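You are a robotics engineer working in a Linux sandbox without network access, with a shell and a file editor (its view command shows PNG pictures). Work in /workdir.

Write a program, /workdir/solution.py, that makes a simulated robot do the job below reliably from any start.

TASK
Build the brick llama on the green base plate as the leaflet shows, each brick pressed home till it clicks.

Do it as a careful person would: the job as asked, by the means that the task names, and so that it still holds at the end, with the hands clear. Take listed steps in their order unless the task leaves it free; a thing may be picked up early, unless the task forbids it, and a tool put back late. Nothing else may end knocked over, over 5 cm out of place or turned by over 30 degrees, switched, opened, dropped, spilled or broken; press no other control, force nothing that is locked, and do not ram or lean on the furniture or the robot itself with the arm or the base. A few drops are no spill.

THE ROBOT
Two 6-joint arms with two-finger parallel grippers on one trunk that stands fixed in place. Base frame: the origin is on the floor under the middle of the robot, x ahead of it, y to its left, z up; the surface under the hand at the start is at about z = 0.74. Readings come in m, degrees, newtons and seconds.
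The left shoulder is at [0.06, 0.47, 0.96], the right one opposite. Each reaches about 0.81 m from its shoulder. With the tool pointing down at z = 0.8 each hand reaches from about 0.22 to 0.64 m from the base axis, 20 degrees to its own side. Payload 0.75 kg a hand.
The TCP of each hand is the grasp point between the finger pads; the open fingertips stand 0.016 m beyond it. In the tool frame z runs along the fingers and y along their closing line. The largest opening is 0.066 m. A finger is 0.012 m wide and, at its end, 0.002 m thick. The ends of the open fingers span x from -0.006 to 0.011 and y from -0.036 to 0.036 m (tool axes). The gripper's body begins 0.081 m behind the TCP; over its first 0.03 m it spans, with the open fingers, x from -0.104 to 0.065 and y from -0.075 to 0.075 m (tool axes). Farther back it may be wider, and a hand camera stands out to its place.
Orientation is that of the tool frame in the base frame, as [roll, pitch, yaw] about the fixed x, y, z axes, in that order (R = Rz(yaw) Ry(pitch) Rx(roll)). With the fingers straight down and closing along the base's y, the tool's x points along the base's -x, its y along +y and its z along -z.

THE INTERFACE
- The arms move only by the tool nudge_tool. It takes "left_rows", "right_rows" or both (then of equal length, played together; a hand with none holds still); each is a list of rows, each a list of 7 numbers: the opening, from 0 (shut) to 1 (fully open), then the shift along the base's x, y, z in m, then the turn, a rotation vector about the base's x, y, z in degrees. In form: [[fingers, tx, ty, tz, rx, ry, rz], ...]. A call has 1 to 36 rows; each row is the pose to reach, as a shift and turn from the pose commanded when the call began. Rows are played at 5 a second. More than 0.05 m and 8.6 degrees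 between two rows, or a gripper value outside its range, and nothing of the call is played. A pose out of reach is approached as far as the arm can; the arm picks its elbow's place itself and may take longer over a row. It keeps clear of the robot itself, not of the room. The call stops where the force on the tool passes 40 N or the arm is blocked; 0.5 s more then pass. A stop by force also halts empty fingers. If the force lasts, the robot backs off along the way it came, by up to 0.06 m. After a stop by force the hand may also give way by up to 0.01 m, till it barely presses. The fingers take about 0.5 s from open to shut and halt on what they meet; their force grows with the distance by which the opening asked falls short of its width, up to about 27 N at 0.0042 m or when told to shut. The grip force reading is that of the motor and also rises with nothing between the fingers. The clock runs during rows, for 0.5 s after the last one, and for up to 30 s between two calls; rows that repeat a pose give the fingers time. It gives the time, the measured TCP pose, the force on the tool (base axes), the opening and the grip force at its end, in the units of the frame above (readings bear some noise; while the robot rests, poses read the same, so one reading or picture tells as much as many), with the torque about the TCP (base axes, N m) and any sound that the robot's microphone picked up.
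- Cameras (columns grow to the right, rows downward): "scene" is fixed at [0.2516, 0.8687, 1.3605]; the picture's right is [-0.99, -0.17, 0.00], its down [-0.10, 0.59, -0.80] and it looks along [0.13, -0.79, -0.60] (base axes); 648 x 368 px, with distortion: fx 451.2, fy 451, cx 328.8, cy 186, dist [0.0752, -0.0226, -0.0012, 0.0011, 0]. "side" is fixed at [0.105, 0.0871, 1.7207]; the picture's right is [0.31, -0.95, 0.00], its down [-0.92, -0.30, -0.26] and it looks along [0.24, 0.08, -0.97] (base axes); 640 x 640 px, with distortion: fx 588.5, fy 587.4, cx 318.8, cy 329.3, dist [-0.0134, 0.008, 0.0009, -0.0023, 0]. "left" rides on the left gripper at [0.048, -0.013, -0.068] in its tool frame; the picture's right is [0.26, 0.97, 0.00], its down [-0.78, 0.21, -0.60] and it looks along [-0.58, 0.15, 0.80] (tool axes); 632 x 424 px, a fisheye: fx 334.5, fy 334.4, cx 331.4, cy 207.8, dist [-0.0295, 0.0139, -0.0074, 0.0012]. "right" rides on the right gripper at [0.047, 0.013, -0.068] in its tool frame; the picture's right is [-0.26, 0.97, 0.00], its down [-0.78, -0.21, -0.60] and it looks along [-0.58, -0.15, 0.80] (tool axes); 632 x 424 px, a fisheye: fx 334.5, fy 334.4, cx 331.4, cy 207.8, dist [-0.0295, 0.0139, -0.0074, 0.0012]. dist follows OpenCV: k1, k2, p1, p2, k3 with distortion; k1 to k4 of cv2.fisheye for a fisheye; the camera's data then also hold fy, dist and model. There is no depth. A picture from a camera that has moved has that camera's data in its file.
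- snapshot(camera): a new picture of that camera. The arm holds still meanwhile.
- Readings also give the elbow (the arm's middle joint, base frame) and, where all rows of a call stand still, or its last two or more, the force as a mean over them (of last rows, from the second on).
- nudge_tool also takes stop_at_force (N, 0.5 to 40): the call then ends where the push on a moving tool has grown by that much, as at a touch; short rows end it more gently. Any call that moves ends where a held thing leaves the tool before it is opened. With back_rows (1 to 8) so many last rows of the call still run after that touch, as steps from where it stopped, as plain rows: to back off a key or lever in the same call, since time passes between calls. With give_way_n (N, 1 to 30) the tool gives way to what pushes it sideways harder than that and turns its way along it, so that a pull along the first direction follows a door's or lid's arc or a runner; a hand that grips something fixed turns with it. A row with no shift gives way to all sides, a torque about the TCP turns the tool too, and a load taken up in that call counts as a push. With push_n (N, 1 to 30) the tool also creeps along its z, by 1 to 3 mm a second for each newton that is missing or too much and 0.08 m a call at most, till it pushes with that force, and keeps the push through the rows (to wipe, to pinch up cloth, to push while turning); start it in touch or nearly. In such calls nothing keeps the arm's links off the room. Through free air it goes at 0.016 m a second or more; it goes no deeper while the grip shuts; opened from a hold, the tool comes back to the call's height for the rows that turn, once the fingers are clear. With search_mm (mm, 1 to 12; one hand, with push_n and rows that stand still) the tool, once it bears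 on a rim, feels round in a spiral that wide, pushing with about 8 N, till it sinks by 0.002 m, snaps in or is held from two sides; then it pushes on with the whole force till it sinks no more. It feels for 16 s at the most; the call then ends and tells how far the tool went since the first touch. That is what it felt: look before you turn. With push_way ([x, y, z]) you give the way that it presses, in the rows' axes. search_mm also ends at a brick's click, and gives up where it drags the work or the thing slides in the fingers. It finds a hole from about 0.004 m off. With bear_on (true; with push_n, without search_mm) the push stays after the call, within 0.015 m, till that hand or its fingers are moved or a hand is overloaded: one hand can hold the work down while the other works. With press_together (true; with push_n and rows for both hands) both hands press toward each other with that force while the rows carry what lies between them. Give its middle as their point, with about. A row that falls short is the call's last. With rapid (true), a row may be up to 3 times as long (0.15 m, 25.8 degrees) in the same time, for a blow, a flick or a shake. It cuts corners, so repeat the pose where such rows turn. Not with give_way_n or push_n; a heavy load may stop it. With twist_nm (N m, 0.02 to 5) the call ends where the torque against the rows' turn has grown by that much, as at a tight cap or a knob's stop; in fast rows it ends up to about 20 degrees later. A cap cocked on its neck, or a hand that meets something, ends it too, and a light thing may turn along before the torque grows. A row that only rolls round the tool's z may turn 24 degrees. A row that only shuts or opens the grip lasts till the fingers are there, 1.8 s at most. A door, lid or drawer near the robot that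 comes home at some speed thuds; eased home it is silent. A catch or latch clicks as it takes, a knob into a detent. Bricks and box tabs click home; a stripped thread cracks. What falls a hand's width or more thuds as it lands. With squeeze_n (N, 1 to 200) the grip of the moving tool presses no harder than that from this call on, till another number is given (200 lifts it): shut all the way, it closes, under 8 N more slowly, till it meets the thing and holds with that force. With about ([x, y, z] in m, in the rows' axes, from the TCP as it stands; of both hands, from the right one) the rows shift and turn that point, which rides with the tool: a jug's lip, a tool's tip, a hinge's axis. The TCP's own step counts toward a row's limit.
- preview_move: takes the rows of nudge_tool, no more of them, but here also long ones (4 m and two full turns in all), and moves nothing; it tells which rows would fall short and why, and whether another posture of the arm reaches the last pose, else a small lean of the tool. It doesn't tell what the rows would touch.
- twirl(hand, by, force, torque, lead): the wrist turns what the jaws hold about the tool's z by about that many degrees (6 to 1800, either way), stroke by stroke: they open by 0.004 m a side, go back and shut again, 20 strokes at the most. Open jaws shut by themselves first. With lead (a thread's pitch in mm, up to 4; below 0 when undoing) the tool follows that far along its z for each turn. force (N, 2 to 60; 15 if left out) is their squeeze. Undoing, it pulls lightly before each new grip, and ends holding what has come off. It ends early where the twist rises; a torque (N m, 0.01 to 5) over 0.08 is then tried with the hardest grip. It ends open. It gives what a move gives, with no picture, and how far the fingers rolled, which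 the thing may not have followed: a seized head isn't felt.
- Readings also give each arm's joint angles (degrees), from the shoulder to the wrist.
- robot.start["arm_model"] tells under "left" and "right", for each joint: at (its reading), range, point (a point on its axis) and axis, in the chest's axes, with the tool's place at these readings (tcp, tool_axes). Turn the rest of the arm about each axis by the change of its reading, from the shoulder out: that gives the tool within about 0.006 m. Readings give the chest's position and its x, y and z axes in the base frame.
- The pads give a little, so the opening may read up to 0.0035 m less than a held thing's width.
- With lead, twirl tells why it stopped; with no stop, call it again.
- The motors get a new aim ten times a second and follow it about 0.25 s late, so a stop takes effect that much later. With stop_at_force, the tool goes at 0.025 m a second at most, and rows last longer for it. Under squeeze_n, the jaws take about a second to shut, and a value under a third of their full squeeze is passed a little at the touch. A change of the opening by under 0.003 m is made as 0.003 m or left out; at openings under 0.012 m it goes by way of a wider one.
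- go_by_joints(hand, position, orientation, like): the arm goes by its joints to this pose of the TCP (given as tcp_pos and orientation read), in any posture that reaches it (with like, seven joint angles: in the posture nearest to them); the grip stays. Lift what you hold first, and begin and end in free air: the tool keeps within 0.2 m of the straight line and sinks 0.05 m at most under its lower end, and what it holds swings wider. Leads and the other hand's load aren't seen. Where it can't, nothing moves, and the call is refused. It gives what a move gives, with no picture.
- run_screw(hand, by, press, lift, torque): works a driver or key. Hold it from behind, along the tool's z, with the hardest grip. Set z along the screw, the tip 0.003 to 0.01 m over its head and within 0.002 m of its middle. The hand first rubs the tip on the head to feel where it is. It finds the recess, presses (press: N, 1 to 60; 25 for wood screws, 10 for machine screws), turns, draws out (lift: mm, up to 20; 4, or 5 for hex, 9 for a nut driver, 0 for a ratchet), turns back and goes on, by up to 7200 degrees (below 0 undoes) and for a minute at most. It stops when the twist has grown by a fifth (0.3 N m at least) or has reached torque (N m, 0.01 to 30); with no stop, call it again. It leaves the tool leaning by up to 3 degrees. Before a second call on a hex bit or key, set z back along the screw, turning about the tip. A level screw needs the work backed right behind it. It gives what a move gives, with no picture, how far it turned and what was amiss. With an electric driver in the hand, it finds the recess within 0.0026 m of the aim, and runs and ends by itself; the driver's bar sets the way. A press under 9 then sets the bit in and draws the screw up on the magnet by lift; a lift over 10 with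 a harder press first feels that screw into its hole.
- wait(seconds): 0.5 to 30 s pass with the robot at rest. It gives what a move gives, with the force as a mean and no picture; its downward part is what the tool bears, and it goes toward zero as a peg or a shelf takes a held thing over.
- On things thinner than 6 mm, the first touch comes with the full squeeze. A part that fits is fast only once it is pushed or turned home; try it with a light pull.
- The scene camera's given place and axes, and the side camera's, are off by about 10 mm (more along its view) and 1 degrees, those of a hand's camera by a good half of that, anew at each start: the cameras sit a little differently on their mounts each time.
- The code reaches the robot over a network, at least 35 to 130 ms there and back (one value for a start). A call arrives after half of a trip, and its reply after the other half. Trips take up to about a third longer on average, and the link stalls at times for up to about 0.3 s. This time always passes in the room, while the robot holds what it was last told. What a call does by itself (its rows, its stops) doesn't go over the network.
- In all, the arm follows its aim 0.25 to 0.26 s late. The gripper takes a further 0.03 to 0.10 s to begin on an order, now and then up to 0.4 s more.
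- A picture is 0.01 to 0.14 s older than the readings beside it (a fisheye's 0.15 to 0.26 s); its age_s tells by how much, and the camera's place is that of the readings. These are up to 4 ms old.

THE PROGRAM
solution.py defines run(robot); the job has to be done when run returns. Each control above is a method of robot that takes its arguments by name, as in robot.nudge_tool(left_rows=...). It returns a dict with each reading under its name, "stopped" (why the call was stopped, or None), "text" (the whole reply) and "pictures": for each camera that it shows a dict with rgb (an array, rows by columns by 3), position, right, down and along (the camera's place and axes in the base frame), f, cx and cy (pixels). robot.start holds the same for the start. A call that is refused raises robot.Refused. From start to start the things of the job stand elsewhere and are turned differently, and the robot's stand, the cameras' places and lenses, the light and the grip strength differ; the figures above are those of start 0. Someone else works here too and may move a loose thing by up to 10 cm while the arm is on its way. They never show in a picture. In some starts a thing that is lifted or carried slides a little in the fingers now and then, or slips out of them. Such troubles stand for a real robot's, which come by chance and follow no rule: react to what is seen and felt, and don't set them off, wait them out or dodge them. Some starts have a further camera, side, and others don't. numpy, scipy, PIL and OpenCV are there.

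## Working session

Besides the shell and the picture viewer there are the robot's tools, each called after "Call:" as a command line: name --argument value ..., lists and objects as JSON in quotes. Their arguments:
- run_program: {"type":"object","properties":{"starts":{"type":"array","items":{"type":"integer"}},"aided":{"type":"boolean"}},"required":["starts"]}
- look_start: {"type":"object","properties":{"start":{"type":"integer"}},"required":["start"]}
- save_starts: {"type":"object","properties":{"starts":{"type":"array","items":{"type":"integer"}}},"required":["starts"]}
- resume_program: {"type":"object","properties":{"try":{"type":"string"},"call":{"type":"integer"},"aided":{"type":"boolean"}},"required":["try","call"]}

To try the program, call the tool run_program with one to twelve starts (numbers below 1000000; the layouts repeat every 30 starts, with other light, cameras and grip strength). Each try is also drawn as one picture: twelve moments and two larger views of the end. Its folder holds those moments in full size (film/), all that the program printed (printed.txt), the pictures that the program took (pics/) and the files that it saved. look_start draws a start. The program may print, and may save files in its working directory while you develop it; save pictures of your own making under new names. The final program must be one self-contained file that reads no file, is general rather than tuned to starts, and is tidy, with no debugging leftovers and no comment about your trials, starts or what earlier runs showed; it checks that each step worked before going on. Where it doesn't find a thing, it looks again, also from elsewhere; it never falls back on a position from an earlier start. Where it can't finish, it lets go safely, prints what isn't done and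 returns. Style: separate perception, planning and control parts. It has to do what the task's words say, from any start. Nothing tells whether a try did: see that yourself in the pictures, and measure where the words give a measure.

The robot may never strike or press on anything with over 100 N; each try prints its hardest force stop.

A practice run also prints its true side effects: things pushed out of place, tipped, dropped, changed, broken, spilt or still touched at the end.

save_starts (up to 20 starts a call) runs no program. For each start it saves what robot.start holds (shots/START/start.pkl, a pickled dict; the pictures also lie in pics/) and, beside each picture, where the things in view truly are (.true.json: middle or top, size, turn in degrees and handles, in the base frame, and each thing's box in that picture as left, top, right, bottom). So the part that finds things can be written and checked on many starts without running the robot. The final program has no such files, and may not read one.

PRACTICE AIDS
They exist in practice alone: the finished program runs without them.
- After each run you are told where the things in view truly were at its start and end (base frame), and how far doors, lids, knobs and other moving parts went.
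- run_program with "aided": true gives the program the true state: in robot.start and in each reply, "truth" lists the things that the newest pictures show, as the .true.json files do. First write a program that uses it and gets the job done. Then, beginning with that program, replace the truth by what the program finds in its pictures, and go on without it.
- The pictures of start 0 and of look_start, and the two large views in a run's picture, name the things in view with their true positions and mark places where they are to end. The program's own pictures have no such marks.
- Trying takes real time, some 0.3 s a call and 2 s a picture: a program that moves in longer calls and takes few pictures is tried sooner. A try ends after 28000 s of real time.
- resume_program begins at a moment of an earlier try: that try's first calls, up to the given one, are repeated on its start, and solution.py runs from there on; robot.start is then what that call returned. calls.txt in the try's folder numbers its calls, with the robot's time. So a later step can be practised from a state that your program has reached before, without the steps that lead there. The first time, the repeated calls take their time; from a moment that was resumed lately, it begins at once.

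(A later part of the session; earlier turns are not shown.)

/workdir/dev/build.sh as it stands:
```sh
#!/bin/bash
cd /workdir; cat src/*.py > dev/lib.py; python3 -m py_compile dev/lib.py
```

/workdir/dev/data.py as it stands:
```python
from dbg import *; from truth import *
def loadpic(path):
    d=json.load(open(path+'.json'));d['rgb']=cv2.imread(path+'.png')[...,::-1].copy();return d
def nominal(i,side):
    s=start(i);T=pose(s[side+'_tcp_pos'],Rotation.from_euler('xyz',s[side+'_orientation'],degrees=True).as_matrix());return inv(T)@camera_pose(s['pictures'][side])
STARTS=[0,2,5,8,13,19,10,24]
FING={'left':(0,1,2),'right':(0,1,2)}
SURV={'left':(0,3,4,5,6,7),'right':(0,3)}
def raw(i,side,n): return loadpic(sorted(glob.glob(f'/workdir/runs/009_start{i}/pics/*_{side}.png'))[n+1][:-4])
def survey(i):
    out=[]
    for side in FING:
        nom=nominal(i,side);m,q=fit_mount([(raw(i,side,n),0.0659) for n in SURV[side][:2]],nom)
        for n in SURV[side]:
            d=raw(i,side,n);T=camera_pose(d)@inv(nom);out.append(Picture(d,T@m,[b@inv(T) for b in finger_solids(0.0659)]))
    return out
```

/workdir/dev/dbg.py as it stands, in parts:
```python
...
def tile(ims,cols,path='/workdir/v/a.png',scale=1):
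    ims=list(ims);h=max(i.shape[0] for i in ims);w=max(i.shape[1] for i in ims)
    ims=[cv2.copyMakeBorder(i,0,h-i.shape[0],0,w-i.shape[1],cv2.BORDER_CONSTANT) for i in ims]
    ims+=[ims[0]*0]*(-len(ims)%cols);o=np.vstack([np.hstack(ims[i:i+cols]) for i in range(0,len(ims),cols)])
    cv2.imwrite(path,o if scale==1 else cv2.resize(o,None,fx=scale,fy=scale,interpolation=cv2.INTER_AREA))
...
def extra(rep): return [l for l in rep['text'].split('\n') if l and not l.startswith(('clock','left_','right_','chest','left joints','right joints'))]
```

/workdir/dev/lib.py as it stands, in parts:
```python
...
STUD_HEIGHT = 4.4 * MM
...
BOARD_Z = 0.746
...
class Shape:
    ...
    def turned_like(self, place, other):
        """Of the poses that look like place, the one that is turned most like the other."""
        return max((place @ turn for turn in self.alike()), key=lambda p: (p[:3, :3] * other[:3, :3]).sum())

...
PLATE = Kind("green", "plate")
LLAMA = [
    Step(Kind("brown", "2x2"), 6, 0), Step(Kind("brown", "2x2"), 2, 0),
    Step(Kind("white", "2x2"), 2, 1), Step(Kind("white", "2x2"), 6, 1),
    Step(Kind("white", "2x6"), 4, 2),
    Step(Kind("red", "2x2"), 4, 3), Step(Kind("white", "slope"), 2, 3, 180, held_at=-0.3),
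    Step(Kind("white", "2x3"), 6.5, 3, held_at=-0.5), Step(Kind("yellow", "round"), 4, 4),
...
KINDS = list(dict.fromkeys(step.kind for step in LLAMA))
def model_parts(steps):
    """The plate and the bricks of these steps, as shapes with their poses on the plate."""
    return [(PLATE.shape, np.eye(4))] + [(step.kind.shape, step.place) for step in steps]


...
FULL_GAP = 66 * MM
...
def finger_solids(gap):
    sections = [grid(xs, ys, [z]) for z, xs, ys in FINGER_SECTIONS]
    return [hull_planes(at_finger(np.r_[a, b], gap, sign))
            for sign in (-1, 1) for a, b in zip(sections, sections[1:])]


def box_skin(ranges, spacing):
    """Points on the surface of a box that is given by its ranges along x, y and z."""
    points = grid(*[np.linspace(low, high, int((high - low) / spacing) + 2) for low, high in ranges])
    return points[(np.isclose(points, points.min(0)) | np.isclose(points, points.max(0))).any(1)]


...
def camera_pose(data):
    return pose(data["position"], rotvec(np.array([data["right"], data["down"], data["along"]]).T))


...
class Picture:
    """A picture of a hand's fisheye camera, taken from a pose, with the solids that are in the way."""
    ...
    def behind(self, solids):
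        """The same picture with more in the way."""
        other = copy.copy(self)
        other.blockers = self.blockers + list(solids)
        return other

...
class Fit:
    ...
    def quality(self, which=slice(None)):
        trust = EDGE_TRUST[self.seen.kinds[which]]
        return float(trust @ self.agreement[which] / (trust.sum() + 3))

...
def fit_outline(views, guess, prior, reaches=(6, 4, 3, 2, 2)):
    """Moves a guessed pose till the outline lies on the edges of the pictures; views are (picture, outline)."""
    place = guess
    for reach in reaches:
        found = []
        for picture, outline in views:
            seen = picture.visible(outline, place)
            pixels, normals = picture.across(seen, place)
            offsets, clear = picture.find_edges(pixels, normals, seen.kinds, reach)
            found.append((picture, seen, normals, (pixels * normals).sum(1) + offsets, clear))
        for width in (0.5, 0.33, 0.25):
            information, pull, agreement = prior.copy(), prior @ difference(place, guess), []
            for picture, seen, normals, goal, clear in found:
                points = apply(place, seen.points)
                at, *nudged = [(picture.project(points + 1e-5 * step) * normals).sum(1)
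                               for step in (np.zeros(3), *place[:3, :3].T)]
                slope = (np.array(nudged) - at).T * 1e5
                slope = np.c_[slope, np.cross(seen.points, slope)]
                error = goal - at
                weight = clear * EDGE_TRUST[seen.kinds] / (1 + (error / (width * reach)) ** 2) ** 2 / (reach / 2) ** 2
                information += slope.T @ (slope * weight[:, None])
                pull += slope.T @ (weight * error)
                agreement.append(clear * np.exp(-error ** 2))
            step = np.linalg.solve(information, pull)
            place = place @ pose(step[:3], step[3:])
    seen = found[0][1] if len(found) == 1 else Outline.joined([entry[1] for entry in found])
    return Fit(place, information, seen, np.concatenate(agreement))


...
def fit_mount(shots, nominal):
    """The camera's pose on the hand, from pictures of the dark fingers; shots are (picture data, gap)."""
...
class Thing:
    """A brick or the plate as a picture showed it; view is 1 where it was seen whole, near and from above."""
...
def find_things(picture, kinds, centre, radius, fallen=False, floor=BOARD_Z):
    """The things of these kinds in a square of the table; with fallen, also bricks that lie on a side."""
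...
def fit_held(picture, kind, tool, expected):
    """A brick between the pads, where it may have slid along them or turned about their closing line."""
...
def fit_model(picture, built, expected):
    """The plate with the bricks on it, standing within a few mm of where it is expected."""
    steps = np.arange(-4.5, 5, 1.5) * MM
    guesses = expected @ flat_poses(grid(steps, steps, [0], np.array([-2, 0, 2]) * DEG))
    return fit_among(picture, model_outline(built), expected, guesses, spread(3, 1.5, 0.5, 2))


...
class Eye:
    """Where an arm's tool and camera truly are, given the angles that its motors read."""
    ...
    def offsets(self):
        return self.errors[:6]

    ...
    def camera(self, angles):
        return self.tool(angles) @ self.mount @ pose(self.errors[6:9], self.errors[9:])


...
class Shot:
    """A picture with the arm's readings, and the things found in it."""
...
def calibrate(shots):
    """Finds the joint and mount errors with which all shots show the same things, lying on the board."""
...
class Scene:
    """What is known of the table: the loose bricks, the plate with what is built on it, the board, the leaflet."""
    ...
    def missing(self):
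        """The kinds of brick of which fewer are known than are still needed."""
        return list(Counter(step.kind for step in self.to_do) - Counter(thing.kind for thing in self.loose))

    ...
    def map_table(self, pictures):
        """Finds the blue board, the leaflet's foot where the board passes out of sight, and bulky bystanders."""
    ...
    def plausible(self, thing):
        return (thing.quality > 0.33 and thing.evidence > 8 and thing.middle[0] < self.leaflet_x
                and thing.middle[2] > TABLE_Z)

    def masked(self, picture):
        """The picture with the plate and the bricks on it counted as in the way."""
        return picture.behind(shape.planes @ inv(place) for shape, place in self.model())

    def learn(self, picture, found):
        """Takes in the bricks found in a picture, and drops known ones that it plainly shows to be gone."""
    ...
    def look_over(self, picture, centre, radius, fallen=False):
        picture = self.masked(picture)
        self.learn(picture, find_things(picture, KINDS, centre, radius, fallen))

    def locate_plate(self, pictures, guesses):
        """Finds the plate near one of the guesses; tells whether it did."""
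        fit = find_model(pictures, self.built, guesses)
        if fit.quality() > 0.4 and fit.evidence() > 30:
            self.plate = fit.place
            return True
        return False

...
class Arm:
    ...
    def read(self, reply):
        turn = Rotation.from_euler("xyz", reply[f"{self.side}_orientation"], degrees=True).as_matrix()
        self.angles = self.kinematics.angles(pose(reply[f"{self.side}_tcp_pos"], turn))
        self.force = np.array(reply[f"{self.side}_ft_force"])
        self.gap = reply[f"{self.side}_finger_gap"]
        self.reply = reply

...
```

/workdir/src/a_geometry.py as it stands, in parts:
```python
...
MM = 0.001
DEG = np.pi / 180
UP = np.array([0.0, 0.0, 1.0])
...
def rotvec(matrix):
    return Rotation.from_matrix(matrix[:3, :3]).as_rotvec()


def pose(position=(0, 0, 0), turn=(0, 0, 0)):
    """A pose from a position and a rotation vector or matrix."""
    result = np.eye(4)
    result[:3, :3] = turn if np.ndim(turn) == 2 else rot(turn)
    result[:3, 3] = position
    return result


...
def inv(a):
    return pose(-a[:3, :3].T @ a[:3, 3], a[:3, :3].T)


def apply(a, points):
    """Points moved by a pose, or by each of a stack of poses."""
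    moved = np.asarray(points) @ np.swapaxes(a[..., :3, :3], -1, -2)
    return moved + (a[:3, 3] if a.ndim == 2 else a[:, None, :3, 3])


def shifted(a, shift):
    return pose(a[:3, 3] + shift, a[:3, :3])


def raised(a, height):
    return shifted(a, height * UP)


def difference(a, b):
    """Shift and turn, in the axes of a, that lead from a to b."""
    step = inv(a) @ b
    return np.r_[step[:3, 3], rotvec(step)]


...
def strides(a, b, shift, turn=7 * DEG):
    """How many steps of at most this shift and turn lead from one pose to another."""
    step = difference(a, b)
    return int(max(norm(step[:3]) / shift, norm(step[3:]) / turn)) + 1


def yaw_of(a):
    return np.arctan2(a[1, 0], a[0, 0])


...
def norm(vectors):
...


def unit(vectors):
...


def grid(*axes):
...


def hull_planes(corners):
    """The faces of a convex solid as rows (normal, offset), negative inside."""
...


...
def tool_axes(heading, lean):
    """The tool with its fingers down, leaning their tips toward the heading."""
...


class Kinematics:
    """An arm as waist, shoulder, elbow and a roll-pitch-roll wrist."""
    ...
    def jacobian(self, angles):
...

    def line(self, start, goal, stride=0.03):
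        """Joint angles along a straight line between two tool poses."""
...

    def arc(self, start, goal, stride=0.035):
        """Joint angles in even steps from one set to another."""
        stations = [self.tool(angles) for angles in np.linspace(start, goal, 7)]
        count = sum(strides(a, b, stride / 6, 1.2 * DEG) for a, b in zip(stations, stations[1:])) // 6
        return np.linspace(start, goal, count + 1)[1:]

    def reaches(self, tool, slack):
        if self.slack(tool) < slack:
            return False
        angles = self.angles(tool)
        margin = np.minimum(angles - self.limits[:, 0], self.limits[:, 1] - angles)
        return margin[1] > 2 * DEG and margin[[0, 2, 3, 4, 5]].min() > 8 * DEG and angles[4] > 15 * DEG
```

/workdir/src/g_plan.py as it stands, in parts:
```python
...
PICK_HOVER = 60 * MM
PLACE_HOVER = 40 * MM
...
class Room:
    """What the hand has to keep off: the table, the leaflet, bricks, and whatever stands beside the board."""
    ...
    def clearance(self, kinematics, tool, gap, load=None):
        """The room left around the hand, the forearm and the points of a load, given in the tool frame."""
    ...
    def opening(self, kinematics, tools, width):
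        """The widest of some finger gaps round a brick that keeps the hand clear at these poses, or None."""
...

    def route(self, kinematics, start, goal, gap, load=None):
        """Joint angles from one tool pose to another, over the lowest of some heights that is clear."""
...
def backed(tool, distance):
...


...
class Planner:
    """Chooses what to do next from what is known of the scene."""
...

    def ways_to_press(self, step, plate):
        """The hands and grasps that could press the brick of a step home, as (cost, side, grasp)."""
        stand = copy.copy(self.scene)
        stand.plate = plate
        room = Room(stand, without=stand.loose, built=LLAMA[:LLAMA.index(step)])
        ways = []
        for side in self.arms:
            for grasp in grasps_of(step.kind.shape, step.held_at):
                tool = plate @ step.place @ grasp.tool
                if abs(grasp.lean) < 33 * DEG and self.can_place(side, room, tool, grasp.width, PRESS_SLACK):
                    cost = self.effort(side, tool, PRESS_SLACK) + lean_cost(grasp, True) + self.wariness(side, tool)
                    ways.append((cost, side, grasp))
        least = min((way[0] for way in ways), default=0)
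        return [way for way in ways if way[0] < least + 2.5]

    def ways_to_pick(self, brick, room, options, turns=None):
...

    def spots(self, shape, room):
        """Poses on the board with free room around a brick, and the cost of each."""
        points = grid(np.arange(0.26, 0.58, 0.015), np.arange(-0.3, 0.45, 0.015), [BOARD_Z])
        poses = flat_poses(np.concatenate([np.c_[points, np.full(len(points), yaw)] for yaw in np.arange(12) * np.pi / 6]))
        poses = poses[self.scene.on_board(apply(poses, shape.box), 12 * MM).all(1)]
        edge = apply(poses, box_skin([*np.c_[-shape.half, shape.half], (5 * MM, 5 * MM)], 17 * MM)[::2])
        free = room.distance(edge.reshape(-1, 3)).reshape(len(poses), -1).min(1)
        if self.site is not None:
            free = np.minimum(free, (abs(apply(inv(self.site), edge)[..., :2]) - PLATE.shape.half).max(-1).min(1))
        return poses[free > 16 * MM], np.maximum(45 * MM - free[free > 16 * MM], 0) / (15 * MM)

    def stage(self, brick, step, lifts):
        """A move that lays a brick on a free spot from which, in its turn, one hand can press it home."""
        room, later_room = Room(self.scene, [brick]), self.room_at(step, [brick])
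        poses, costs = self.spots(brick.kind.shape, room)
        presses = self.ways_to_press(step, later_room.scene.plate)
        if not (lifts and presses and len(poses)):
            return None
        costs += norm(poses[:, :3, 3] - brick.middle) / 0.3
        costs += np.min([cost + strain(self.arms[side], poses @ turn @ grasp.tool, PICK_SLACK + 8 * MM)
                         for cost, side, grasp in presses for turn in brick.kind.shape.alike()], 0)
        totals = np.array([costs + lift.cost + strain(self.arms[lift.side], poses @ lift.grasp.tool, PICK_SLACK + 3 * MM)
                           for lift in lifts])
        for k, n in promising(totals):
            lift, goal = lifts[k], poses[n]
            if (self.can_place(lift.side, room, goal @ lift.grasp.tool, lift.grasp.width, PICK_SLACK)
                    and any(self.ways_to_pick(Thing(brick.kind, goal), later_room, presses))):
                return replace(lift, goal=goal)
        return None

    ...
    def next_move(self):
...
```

```bash
cd /workdir && python - <<'E'
p='/workdir/src/a_geometry.py';s=open(p).read()
s=s.replace("angles[4] > 15 * DEG","angles[4] > 9 * DEG")
s=s.replace('''        return np.linspace(start, goal, count + 1)[1:]''','''        return np.linspace(start, goal, max(count, int(abs(goal - start).max() / (10 * DEG)) + 1) + 1)[1:]''')
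open(p,'w').write(s)
p='/workdir/src/g_plan.py';s=open(p).read()
s=s.replace('''        least = min((way[0] for way in ways), default=0)
        return [way for way in ways if way[0] < least + 2.5]
''','''        least = min((way[0] for way in ways), default=0)
        return [way for way in ways if way[0] < least + leeway]
''')
s=s.replace("def ways_to_press(self, step, plate):","def ways_to_press(self, step, plate, leeway=2.5):")
s=s.replace("presses = self.ways_to_press(step, later_room.scene.plate)","presses = self.ways_to_press(step, later_room.scene.plate, leeway=2.5)")
s=s.replace("def spots(self, shape, room):","def spots(self, shape, room, reserved):")
s=s.replace('''        if self.site is not None:
            free = np.minimum(free, (abs(apply(inv(self.site), edge)''','''        if reserved is not None:
            free = np.minimum(free, (abs(apply(inv(reserved), edge)''')
s=s.replace("self.spots(brick.kind.shape, room)","self.spots(brick.kind.shape, room, None if step is LLAMA[0] else self.site)")
open(p,'w').write(s)
E
cat > src/h_arm.py <<'E'


# =============================================================================
# Control
# =============================================================================

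class Mishap(Exception):
    """Something did not go as planned; the scene has to be looked at again."""


class Arm:
    """One arm with its camera. It moves to true poses in spite of its joints' slop and offsets."""

    SLOP = np.array([0.15, 1.15, 0.4, 0.15, 0.15, 0.15]) * DEG
    STILL = np.array([0.02, 0.03, 0.03, 0.08, 0.05, 0.1]) * DEG
    RUN_IN = np.array([0.5, 0.7, 0.7, 1.0, 1.0, 1.0]) * DEG

    def __init__(self, robot, side):
        self.robot, self.side = robot, side
        self.kinematics = Kinematics(robot.start, side)
        self.read(robot.start)
        self.nominal = inv(self.kinematics.tool(self.angles)) @ camera_pose(robot.start["pictures"][side])
        self.eye = Eye(self.kinematics, self.nominal)
        self.lag = np.zeros(6)
        self.opening = FULL_GAP

    def read(self, reply):
        turn = Rotation.from_euler("xyz", reply[f"{self.side}_orientation"], degrees=True).as_matrix()
        self.angles = self.kinematics.angles(pose(reply[f"{self.side}_tcp_pos"], turn))
        self.gap = reply[f"{self.side}_finger_gap"]
        self.reply = reply

    @property
    def tool(self):
        return self.eye.tool(self.angles)

    def snapshot(self):
        return self.robot.snapshot(camera=self.side)["pictures"][self.side]

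    def picture(self, data, angles, gap):
        tool = self.eye.tool(angles)
        return Picture(data, self.eye.camera(angles), [solid @ inv(tool) for solid in finger_solids(gap)])

    def look(self):
        return self.picture(self.snapshot(), self.angles, self.gap)

    def play(self, aims, **options):
        """Sends the motors' aims through these joint angles; tells whether it got through."""
        start = self.angles + self.lag
        before = previous = self.kinematics.tool(start)
        poses = []
        for a, b in zip([start, *aims], aims):
            goal = self.kinematics.tool(b)
            count = strides(previous, goal, 0.045, 8 * DEG)
            poses += [self.kinematics.tool(a + (b - a) * (k + 1) / count) for k in range(count)]
            previous = goal
        for first in range(0, len(poses), 36):
            batch = poses[first:first + 36]
            rows = [[self.opening / FULL_GAP, *(p - before)[:3, 3], *rotvec(p[:3, :3] @ before[:3, :3].T) / DEG]
                    for p in batch]
            self.read(self.robot.nudge_tool(**{f"{self.side}_rows": rows}, **options))
            if self.reply["stopped"]:
                self.lag = np.zeros(6)
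                return False
            before = batch[-1]
        self.lag = aims[-1] - self.angles
        return True

    def lead(self, path):
        """Motor aims for a path of true joint angles: each joint is led by its slop, taken up before it turns."""
        aims, here, lag = [], self.angles, self.lag
        for goal in np.array(path) - self.eye.offsets:
            moves = abs(goal - here) > self.STILL
            new_lag = np.where(moves, self.SLOP * np.sign(goal - here), lag)
            if (abs(new_lag - lag) > self.SLOP)[1:3].any():
                aims.append(here + new_lag)
            here, lag = np.where(moves, goal, here), new_lag
            aims.append(here + lag)
        return aims

    def follow(self, path, ease=(0.45, 0.15, 0, 0), **options):
        """Moves through true joint angles, slowing toward the last."""
        before = path[-2] if len(path) > 1 else self.angles + self.eye.offsets
        aims = self.lead([*path[:-1], *(path[-1] + share * (before - path[-1]) for share in ease)])
        if not self.play(aims, **options):
            raise Mishap(f"the {self.side} arm was stopped: {self.reply['stopped']}")
        expected = aims[-1] - (path[-1] - self.eye.offsets)
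        self.lag = np.where(abs(expected) > 0.99 * self.SLOP, expected, np.clip(self.lag, -self.SLOP, self.SLOP))

    def straight(self, goal, stride=0.015):
        self.follow(self.kinematics.line(self.tool, goal, stride))

    def land(self, goal, origin):
        """Comes to the goal from the shift origin, with a slight turn that keeps every joint sliding to the end."""
        angles = self.kinematics.angles(goal)
        turns = grid(*[np.array([-1.2, -0.7, -0.35, 0.35, 0.7, 1.2]) * DEG] * 3)
        runs = np.c_[np.tile(-origin, (len(turns), 1)), turns] @ np.linalg.inv(self.kinematics.jacobian(angles)).T
        unfit = (np.log(abs(runs) / self.RUN_IN + 1e-9) ** 2).sum(1) + 100 * (runs[:, 1] < 0)
        run = runs[unfit.argmin()]
        path = self.kinematics.line(self.tool, self.kinematics.tool(angles - run), 0.012)
        self.follow([*path, path[-1], angles], ease=(1, 0.9, 0.7, 0.45, 0.2, 0, 0))

    def grip(self, opening, rows=3):
        self.opening = min(opening, FULL_GAP)
        lag = self.lag
        self.play([self.angles + lag] * rows)

    def press(self, force, **options):
        """Pushes straight down with that force; tells whether something clicked."""
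        read, true = (self.kinematics.jacobian(self.angles + errors) for errors in (0, self.eye.offsets))
        way = unit((read @ np.linalg.solve(true, np.r_[-UP, 0, 0, 0]))[:3])
        self.play([self.angles + self.lag] * 5, push_n=force, push_way=way.tolist(), **options)
        return "click" in self.reply["text"]
E
cat > src/i_build.py <<'E'


# Spots on the table from which each hand's camera surveys it, with the heading of the hand in degrees.
SURVEY = {"right": [(0.36, -0.19, 20), (0.57, -0.13, 0), (0.50, 0.02, 35), (0.33, 0.00, -20)],
          "left": [(0.33, 0.14, 20), (0.46, 0.12, -35), (0.58, 0.16, -10), (0.53, 0.35, 15), (0.34, 0.37, -25)]}
PARKING = {"left": pose((0.30, 0.47, 1.0), tool_axes(0, 0)), "right": pose((0.30, -0.47, 1.0), tool_axes(0, 0))}


@dataclass(eq=False)
class Load:
    """The brick between the fingers: its kind, its pose in the tool frame, and all that rides with it."""

    kind: Kind
    place: np.ndarray
    width: float
    parts: list

    def points(self):
        return np.concatenate([apply(self.place @ place, box_skin(shape.box[[0, -1]].T, 17 * MM))
                               for shape, place in self.parts])


class Builder:
    """Carries out the planner's moves, checking each by sight and feel."""

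    def __init__(self, robot):
        self.arms = {side: Arm(robot, side) for side in ("left", "right")}
        self.scene = Scene()
        self.planner = Planner(self.scene, {side: arm.kinematics for side, arm in self.arms.items()})
        self.arm = None
        self.load = None

    def travel(self, goal):
        arm, load = self.arm, self.load
        room = Room(self.scene, model=load is None or len(load.parts) == 1)
        gap = load.width if load else max(arm.gap, arm.opening)
        arm.follow(room.route(arm.kinematics, arm.tool, goal, gap, load and load.points()))

    def use(self, side):
        """Makes one arm the working one, with the other out of its way."""
        if self.arm is not self.arms[side]:
            self.arm = self.arms["left" if side == "right" else "right"]
            self.travel(PARKING[self.arm.side])
            self.arm = self.arms[side]

    def viewpoint(self, side, spot, heading, distance=0.22):
        """A clear pose within reach from which the camera looks down on a spot, or None."""
        arm, room = self.arms[side], Room(self.scene)
        sight = arm.nominal[:3, 3] + arm.nominal[:3, :3] @ unit(np.array([0, -0.28, 1])) * distance
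        for turn, lean in grid([0, -25, 25, -50, 50], np.arange(-15, 31, 5)) * DEG:
            axes = tool_axes(heading + turn, lean)
            tool = pose(spot - axes @ sight, axes)
            if arm.kinematics.reaches(tool, 15 * MM) and room.clearance(arm.kinematics, tool, FULL_GAP) > 25 * MM:
                return tool
        return None

    def survey_with(self, side):
        """Takes one hand's survey pictures, finds its camera's mount from the fingers in them, and calibrates it."""
        self.use(side)
        arm, taken = self.arm, []
        for number, (x, y, heading) in enumerate(SURVEY[side]):
            tool = self.viewpoint(side, np.array([x, y, BOARD_Z]), heading * DEG)
            if tool is not None:
                arm.opening = FULL_GAP * (0.8 if number % 2 else 1)
                self.travel(tool)
                taken.append((arm.snapshot(), arm.angles, arm.gap))
        arm.eye.mount = fit_mount([(data, gap) for data, _, gap in taken], arm.nominal)[0]
        shots = [Shot(arm.eye, angles, arm.picture(data, angles, gap)) for data, angles, gap in taken]
        for shot in shots:
            shot.things = find_things(shot.picture, KINDS + [PLATE], shot.picture.eye[:3, 3] + [0.07, 0, 0], 0.22)
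        calibrate(shots)
        return shots

    def survey(self):
        self.scene.heights[:] = BOARD_Z + 0.04
        shots = [shot for side in SURVEY for shot in self.survey_with(side)]
        self.misfit = calibrate(shots)
        self.scene.map_table([shot.picture for shot in shots])
        plates = [(thing, shot) for shot in shots for thing in shot.things
                  if thing.kind == PLATE and self.scene.plausible(thing)]
        plates.sort(key=lambda entry: -entry[0].evidence)
        if plates:
            self.scene.locate_plate([shot.picture for _, shot in plates[:3]], [plates[0][0].place])
        for shot in shots:
            self.scene.learn(self.scene.masked(shot.picture), [t for t in shot.things if t.kind != PLATE])
        return shots

    def seize(self, tool, width, room):
        """Brings the open fingers along their length to a tool pose and shuts them on something of that width."""
        arm = self.arm
        arm.opening = room.opening(arm.kinematics, [tool, backed(tool, 15 * MM)], width) or width + 7 * MM
        arm.land(tool, -12 * MM * tool[:3, 2])
        if norm(difference(tool, arm.tool)[:3]) > 2.5 * MM:
            arm.land(tool, -12 * MM * tool[:3, 2])
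        arm.grip(0, rows=5)

    def pick(self, move):
        """Picks the loose brick up; tells whether it was still where the move takes it to be."""
        arm, scene, kind = self.arm, self.scene, move.brick.kind
        arm.opening = min(move.grasp.width + 20 * MM, FULL_GAP)
        self.travel(backed(move.place @ move.grasp.tool, PICK_HOVER))
        picture = arm.look()
        scene.look_over(picture, move.place[:3, 3], 0.06 + kind.shape.half[0])
        brick = min((t for t in scene.loose if t.kind == kind), key=lambda t: norm(t.middle - move.brick.middle), default=None)
        place = brick and kind.shape.turned_like(brick.place, move.place)
        if brick is None or norm(difference(move.place, place) / np.repeat([8 * MM, 10 * DEG], 3)) > 1:
            scene.look_over(picture, move.place[:3, 3], 0.16)
            return False
        self.seize(place @ move.grasp.tool, move.grasp.width, Room(scene, [brick]))
        scene.loose.remove(brick)
        self.load = Load(kind, inv(arm.tool) @ place, move.grasp.width, [(kind.shape, np.eye(4))])
        self.check_grip()
        arm.straight(raised(arm.tool, PLACE_HOVER))
        return True

    def check_grip(self):
        if abs(self.arm.gap + 1 * MM - self.load.width) > 4 * MM + 0:
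            raise Mishap(f"the {self.load.kind} is not in the fingers")

    def see_load(self):
        """Takes a picture, finds the held brick in it, and gives the picture with that brick in the way."""
        arm, load = self.arm, self.load
        self.check_grip()
        picture = arm.look()
        fit = fit_held(picture, load.kind, arm.tool, arm.tool @ load.place)
        self.qualities = [fit.quality()]
        if fit.quality() > 0.25:
            load.place = inv(arm.tool) @ fit.place
        return picture.behind([hull_planes(apply(arm.tool @ load.place, load.kind.shape.box))])

    def holding(self, place):
        """The tool pose that puts the held brick at that place."""
        return place @ inv(self.load.place)

    def release(self, room):
        arm = self.arm
        arm.grip(room.opening(arm.kinematics, [arm.tool], self.load.width) or self.load.width + 7 * MM)
        self.load = None
        arm.straight(raised(arm.tool, PLACE_HOVER))

    def put_down(self, move):
        arm, scene = self.arm, self.scene
        self.travel(raised(self.holding(move.goal), PLACE_HOVER))
        if not move.grasp.skew:
            self.see_load()
        arm.land(self.holding(raised(move.goal, 0.5 * MM)), 10 * MM * UP)
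        brick = Thing(self.load.kind, move.goal, evidence=20, view=0.5)
        self.release(Room(scene))
        scene.loose.append(brick)

    def carry_plate(self, move):
        arm, scene, step = self.arm, self.scene, move.step
        arm.opening = min(move.grasp.width + 20 * MM, FULL_GAP)
        self.travel(backed(move.place @ move.grasp.tool, PICK_HOVER))
        if not scene.locate_plate([arm.look()], [scene.plate]):
            raise Mishap("the plate is not where it was")
        others = [other for other in scene.built if other is not step]
        self.seize(scene.plate @ step.place @ move.grasp.tool, move.grasp.width, Room(scene, built=others))
        parts = [(shape, inv(step.place) @ place) for shape, place in model_parts(scene.built)]
        self.load = Load(step.kind, inv(arm.tool) @ scene.plate @ step.place, move.grasp.width, parts)
        self.check_grip()
        arm.straight(raised(arm.tool, PLACE_HOVER))
        self.travel(raised(self.holding(move.goal), PLACE_HOVER))
        self.see_load()
        arm.land(self.holding(move.goal), 10 * MM * UP)
        scene.plate = move.goal @ inv(step.place)
        self.release(Room(scene, built=others))

    def misalignment(self, step):
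        """Looks at the held brick and the llama; gives the shift and turn from the brick's seat to the brick."""
        fit = fit_model(self.see_load(), self.scene.built, self.scene.plate)
        self.qualities.append(fit.quality())
        if fit.quality() < 0.3:
            raise Mishap("the plate is not where it was")
        self.scene.plate = fit.place
        return difference(fit.place @ step.place, self.arm.tool @ self.load.place)

    def attach(self, move):
        arm, scene, step = self.arm, self.scene, move.step
        beside = [other for other in scene.built if other.layer == step.layer and abs(other.middle - step.middle) < 2.6]
        away = sum(np.sign(step.middle - other.middle) for other in beside) * 3 * MM * scene.plate[:3, 0]
        self.travel(shifted(self.holding(raised(move.goal, PLACE_HOVER)), away))
        if not scene.locate_plate([self.see_load()], [scene.plate]):
            raise Mishap("the plate is not where it was")
        for _ in range(4):
            arm.land(self.holding(raised(scene.plate @ step.place, STUD_HEIGHT + 2.5 * MM)), 9 * MM * UP + away)
            error = self.misalignment(step)
            if norm(error[:2]) + abs(error[5]) * step.kind.shape.half[0] < 0.8 * MM:
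                break
        clicked = arm.press(22, search_mm=3)
        error = self.misalignment(step)
        if not clicked:
            raise Mishap("no click")
        self.release(Room(scene))
        scene.built.append(step)

    def carry_out(self, move):
        self.use(move.side)
        if move.brick is None:
            self.carry_plate(move)
        elif self.pick(move):
            self.attach(move) if move.step else self.put_down(move)
E
cat > dev/dev.py <<'E'
from t6 import *
import os,lib,traceback
LOG=[];T0=time.time()
def note(*a): print(*a,flush=True)
class DArm(Arm):
    tag='';n=0
    def play(s,aims,**kw):
        a0=s.angles.copy();ok=super().play(aims,**kw);DArm.clock=s.reply['clock']
        LOG.append(dict(kind='move',side=s.side,a0=a0,aims=np.array(aims),a=s.angles.copy(),F=s.reply[s.side+'_ft_force'],gap=s.gap,text=s.reply['text'],kw=kw,tool=s.tool))
        ex=extra(s.reply)
        if ex or kw: note('    t%.0f'%DArm.clock,'F',s.reply[s.side+'_ft_force'],[e[:110] for e in ex])
        return ok
    def snapshot(s):
        rep=s.robot.snapshot(camera=s.side);d=rep['pictures'][s.side];DArm.truth=rep.get('truth');return d
    def look(s):
        p=super().look();DArm.n+=1;DArm.last=p;q=copy.copy(p);q.image=cv2.imencode('.png',np.uint8(p.image+0.5))[1]
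        LOG.append(dict(kind='pic',n=DArm.n,pic=q,tool=s.tool,state=copy.deepcopy((DArm.b.scene.plate,len(DArm.b.scene.built),DArm.b.load and (DArm.b.load.kind,DArm.b.load.place),[(t.kind,t.place) for t in DArm.b.scene.loose])),truth=DArm.truth));return p
class Counting:
    def __init__(s,r): s.r=r;s.calls=0;s.start=r.start;s.Refused=r.Refused
    def __getattr__(s,k):
        f=getattr(s.r,k)
        def g(**kw): s.calls+=1;return f(**kw)
        return g
lib.Arm=DArm
class DBuilder(Builder):
    def __init__(s,robot):
        s.robot=Counting(robot);super().__init__(s.robot);DArm.b=s
    def misalignment(s,step):
        p=s.scene.plate;e=super().misalignment(step);note('    #%d rel'%DArm.n,fmt(e),'q',np.round(s.qualities,2),'plate',fmt(difference(p,s.scene.plate)));return e
    def dump(s,name):
        rs=[a.robot for a in s.arms.values()];r=s.robot;s.robot=None
        for a in s.arms.values(): a.robot=None;a.reply={k:v for k,v in a.reply.items() if k!='pictures'}
        s.ncalls=r.calls;pickle.dump(s,open(name,'wb'));s.robot=r
        for a in s.arms.values(): a.robot=r
    @staticmethod
    def resume(robot,name):
        s=pickle.load(open(name,'rb'));s.robot=Counting(robot);s.robot.calls=s.ncalls;DArm.b=s
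        s.scene.built=LLAMA[:len(s.scene.built)]
        for a in s.arms.values(): a.robot=s.robot
        return s
    def carry_out(s,m):
        s.dump('state_%03d.pkl'%s.robot.calls)
        note('c%d t%.0f r%.0f'%(s.robot.calls,getattr(DArm,'clock',0),time.time()-T0),m.side,m.brick.kind if m.brick else 'PLATE','step %d'%LLAMA.index(m.step) if m.step else 'stage','lean %.0f skew %.0f'%(m.grasp.lean/DEG,m.grasp.skew/DEG),(m.place[:2,3]*1e3).round(),'->',(m.goal[:2,3]*1e3).round(),'head %.0f'%wrapd(yaw_of(m.goal@m.grasp.tool)/DEG+180))
        super().carry_out(m)
    def survey(s):
        shots=super().survey()
        for a in s.arms.values(): note('cal',a.eye.errors[:6]/DEG,fmt(a.eye.errors[6:]))
        note('misfit %.2f'%s.misfit,'leaflet %.3f'%s.scene.leaflet_x,'missing',list(map(str,s.scene.missing())),'n',len(s.scene.loose),'plate',None if s.scene.plate is None else (s.scene.plate[:3,3]*1e3,yaw_of(s.scene.plate)/DEG))
        pickle.dump(shots,open('shots.pkl','wb'));return shots
def wrapd(a): return (a+180)%360-180
def save(): pickle.dump(LOG,open('log.pkl','wb'))
def unpack(e):
    p=copy.copy(e['pic']);p.image=np.float32(cv2.imdecode(p.image,1));return p
def drive(b,n=40):
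    try:
        while b.scene.to_do and n:
            n-=1;m=b.planner.next_move()
            if m is None: note('no move');break
            b.carry_out(m)
    except Exception: traceback.print_exc(limit=-2,file=sys.stdout)
    save()
E
cat > solution.py <<'E'
import sys; sys.path.insert(0,'/workdir/dev')
from dev import *
def run(robot):
    b=DBuilder(robot);b.survey();drive(b)
E
dev/build.sh; cd dev; python sim.py 4 24; python -c "import dev"
```

```text
4 20 5s  (r-8) L8 [PLATE l8 [0.43 0.09] 59] R16 R16 L L L L (r24) L (r-8) L L8 (r30) L (r) L L-8 L8
24 18 3s  (l35) L8 (r16) L L L8 L (l35) L L (r48s20) L8 L8 L L16 L L L
```

```bash
cd /workdir && cat solution.py && ls src dev runs | head -80 && wc -l src/*.py && cat dev/build.sh && cat dev/dev.py
```

```text
import sys; sys.path.insert(0,'/workdir/dev')
from dev import *
def run(robot):
    b=DBuilder(robot);b.survey();drive(b)
dev:
__pycache__
base.py
boards.pkl
build.sh
cal.pkl
cal0.pkl
cal1.py
cal2.py
col.pkl
data.py
dbg.py
dev.py
exp.py
fing.py
fing2.py
joints.py
lib.py
plot.py
sim.py
t1.py
t10.py
t11.py
t12.py
t13.py
t14.py
t15.py
t16.py
t17.py
t18.py
t19.py
t2.py
t3.py
t4.py
t5.py
t6.py
t7.py
t8.py
t9.py
truth.py
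vis.py

runs:
003_start0
004_start0
005_start0
006_start0
006_start1
006_start2
007_start0
008_start0
009_start0
009_start10
009_start13
009_start19
009_start2
009_start24
009_start5
009_start8
010_start0
011_start0
012_start0
013_start1

src:
a_geometry.py
b_kit.py
c_fit.py
d_detect.py
e_calibrate.py
f_scene.py
g_plan.py
h_arm.py
i_build.py
  203 src/a_geometry.py
  225 src/b_kit.py
  233 src/c_fit.py
  196 src/d_detect.py
   92 src/e_calibrate.py
  114 src/f_scene.py
  358 src/g_plan.py
  113 src/h_arm.py
  202 src/i_build.py
 1736 total
#!/bin/bash
cd /workdir; cat src/*.py > dev/lib.py; python3 -m py_compile dev/lib.py
from t6 import *
import os,lib,traceback
LOG=[];T0=time.time()
def note(*a): print(*a,flush=True)
class DArm(Arm):
    tag='';n=0
    def play(s,aims,**kw):
        a0=s.angles.copy();ok=super().play(aims,**kw);DArm.clock=s.reply['clock']
        LOG.append(dict(kind='move',side=s.side,a0=a0,aims=np.array(aims),a=s.angles.copy(),F=s.reply[s.side+'_ft_force'],gap=s.gap,text=s.reply['text'],kw=kw,tool=s.tool))
        ex=extra(s.reply)
        if ex or kw: note('    t%.0f'%DArm.clock,'F',s.reply[s.side+'_ft_force'],[e[:110] for e in ex])
        return ok
    def snapshot(s):
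        rep=s.robot.snapshot(camera=s.side);d=rep['pictures'][s.side];DArm.truth=rep.get('truth');return d
    def look(s):
        p=super().look();DArm.n+=1;DArm.last=p;q=copy.copy(p);q.image=cv2.imencode('.png',np.uint8(p.image+0.5))[1]
        LOG.append(dict(kind='pic',n=DArm.n,pic=q,tool=s.tool,state=copy.deepcopy((DArm.b.scene.plate,len(DArm.b.scene.built),DArm.b.load and (DArm.b.load.kind,DArm.b.load.place),[(t.kind,t.place) for t in DArm.b.scene.loose])),truth=DArm.truth));return p
class Counting:
    def __init__(s,r): s.r=r;s.calls=0;s.start=r.start;s.Refused=r.Refused
    def __getattr__(s,k):
        f=getattr(s.r,k)
        def g(**kw): s.calls+=1;return f(**kw)
        return g
lib.Arm=DArm
class DBuilder(Builder):
    def __init__(s,robot):
        s.robot=Counting(robot);super().__init__(s.robot);DArm.b=s
    def misalignment(s,step):
        p=s.scene.plate;e=super().misalignment(step);note('    #%d rel'%DArm.n,fmt(e),'q',np.round(s.qualities,2),'plate',fmt(difference(p,s.scene.plate)));return e
    def dump(s,name):
        rs=[a.robot for a in s.arms.values()];r=s.robot;s.robot=None
        for a in s.arms.values(): a.robot=None;a.reply={k:v for k,v in a.reply.items() if k!='pictures'}
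        s.ncalls=r.calls;pickle.dump(s,open(name,'wb'));s.robot=r
        for a in s.arms.values(): a.robot=r
    @staticmethod
    def resume(robot,name):
        s=pickle.load(open(name,'rb'));s.robot=Counting(robot);s.robot.calls=s.ncalls;DArm.b=s
        s.scene.built=LLAMA[:len(s.scene.built)]
        for a in s.arms.values(): a.robot=s.robot
        return s
    def carry_out(s,m):
        s.dump('state_%03d.pkl'%s.robot.calls)
        note('c%d t%.0f r%.0f'%(s.robot.calls,getattr(DArm,'clock',0),time.time()-T0),m.side,m.brick.kind if m.brick else 'PLATE','step %d'%LLAMA.index(m.step) if m.step else 'stage','lean %.0f skew %.0f'%(m.grasp.lean/DEG,m.grasp.skew/DEG),(m.place[:2,3]*1e3).round(),'->',(m.goal[:2,3]*1e3).round(),'head %.0f'%wrapd(yaw_of(m.goal@m.grasp.tool)/DEG+180))
        super().carry_out(m)
    def survey(s):
        shots=super().survey()
        for a in s.arms.values(): note('cal',a.eye.errors[:6]/DEG,fmt(a.eye.errors[6:]))
        note('misfit %.2f'%s.misfit,'leaflet %.3f'%s.scene.leaflet_x,'missing',list(map(str,s.scene.missing())),'n',len(s.scene.loose),'plate',None if s.scene.plate is None else (s.scene.plate[:3,3]*1e3,yaw_of(s.scene.plate)/DEG))
        pickle.dump(shots,open('shots.pkl','wb'));return shots
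def wrapd(a): return (a+180)%360-180
def save(): pickle.dump(LOG,open('log.pkl','wb'))
def unpack(e):
    p=copy.copy(e['pic']);p.image=np.float32(cv2.imdecode(p.image,1));return p
def drive(b,n=40):
    try:
        while b.scene.to_do and n:
            n-=1;m=b.planner.next_move()
            if m is None: note('no move');break
            b.carry_out(m)
    except Exception: traceback.print_exc(limit=-2,file=sys.stdout)
    save()
```

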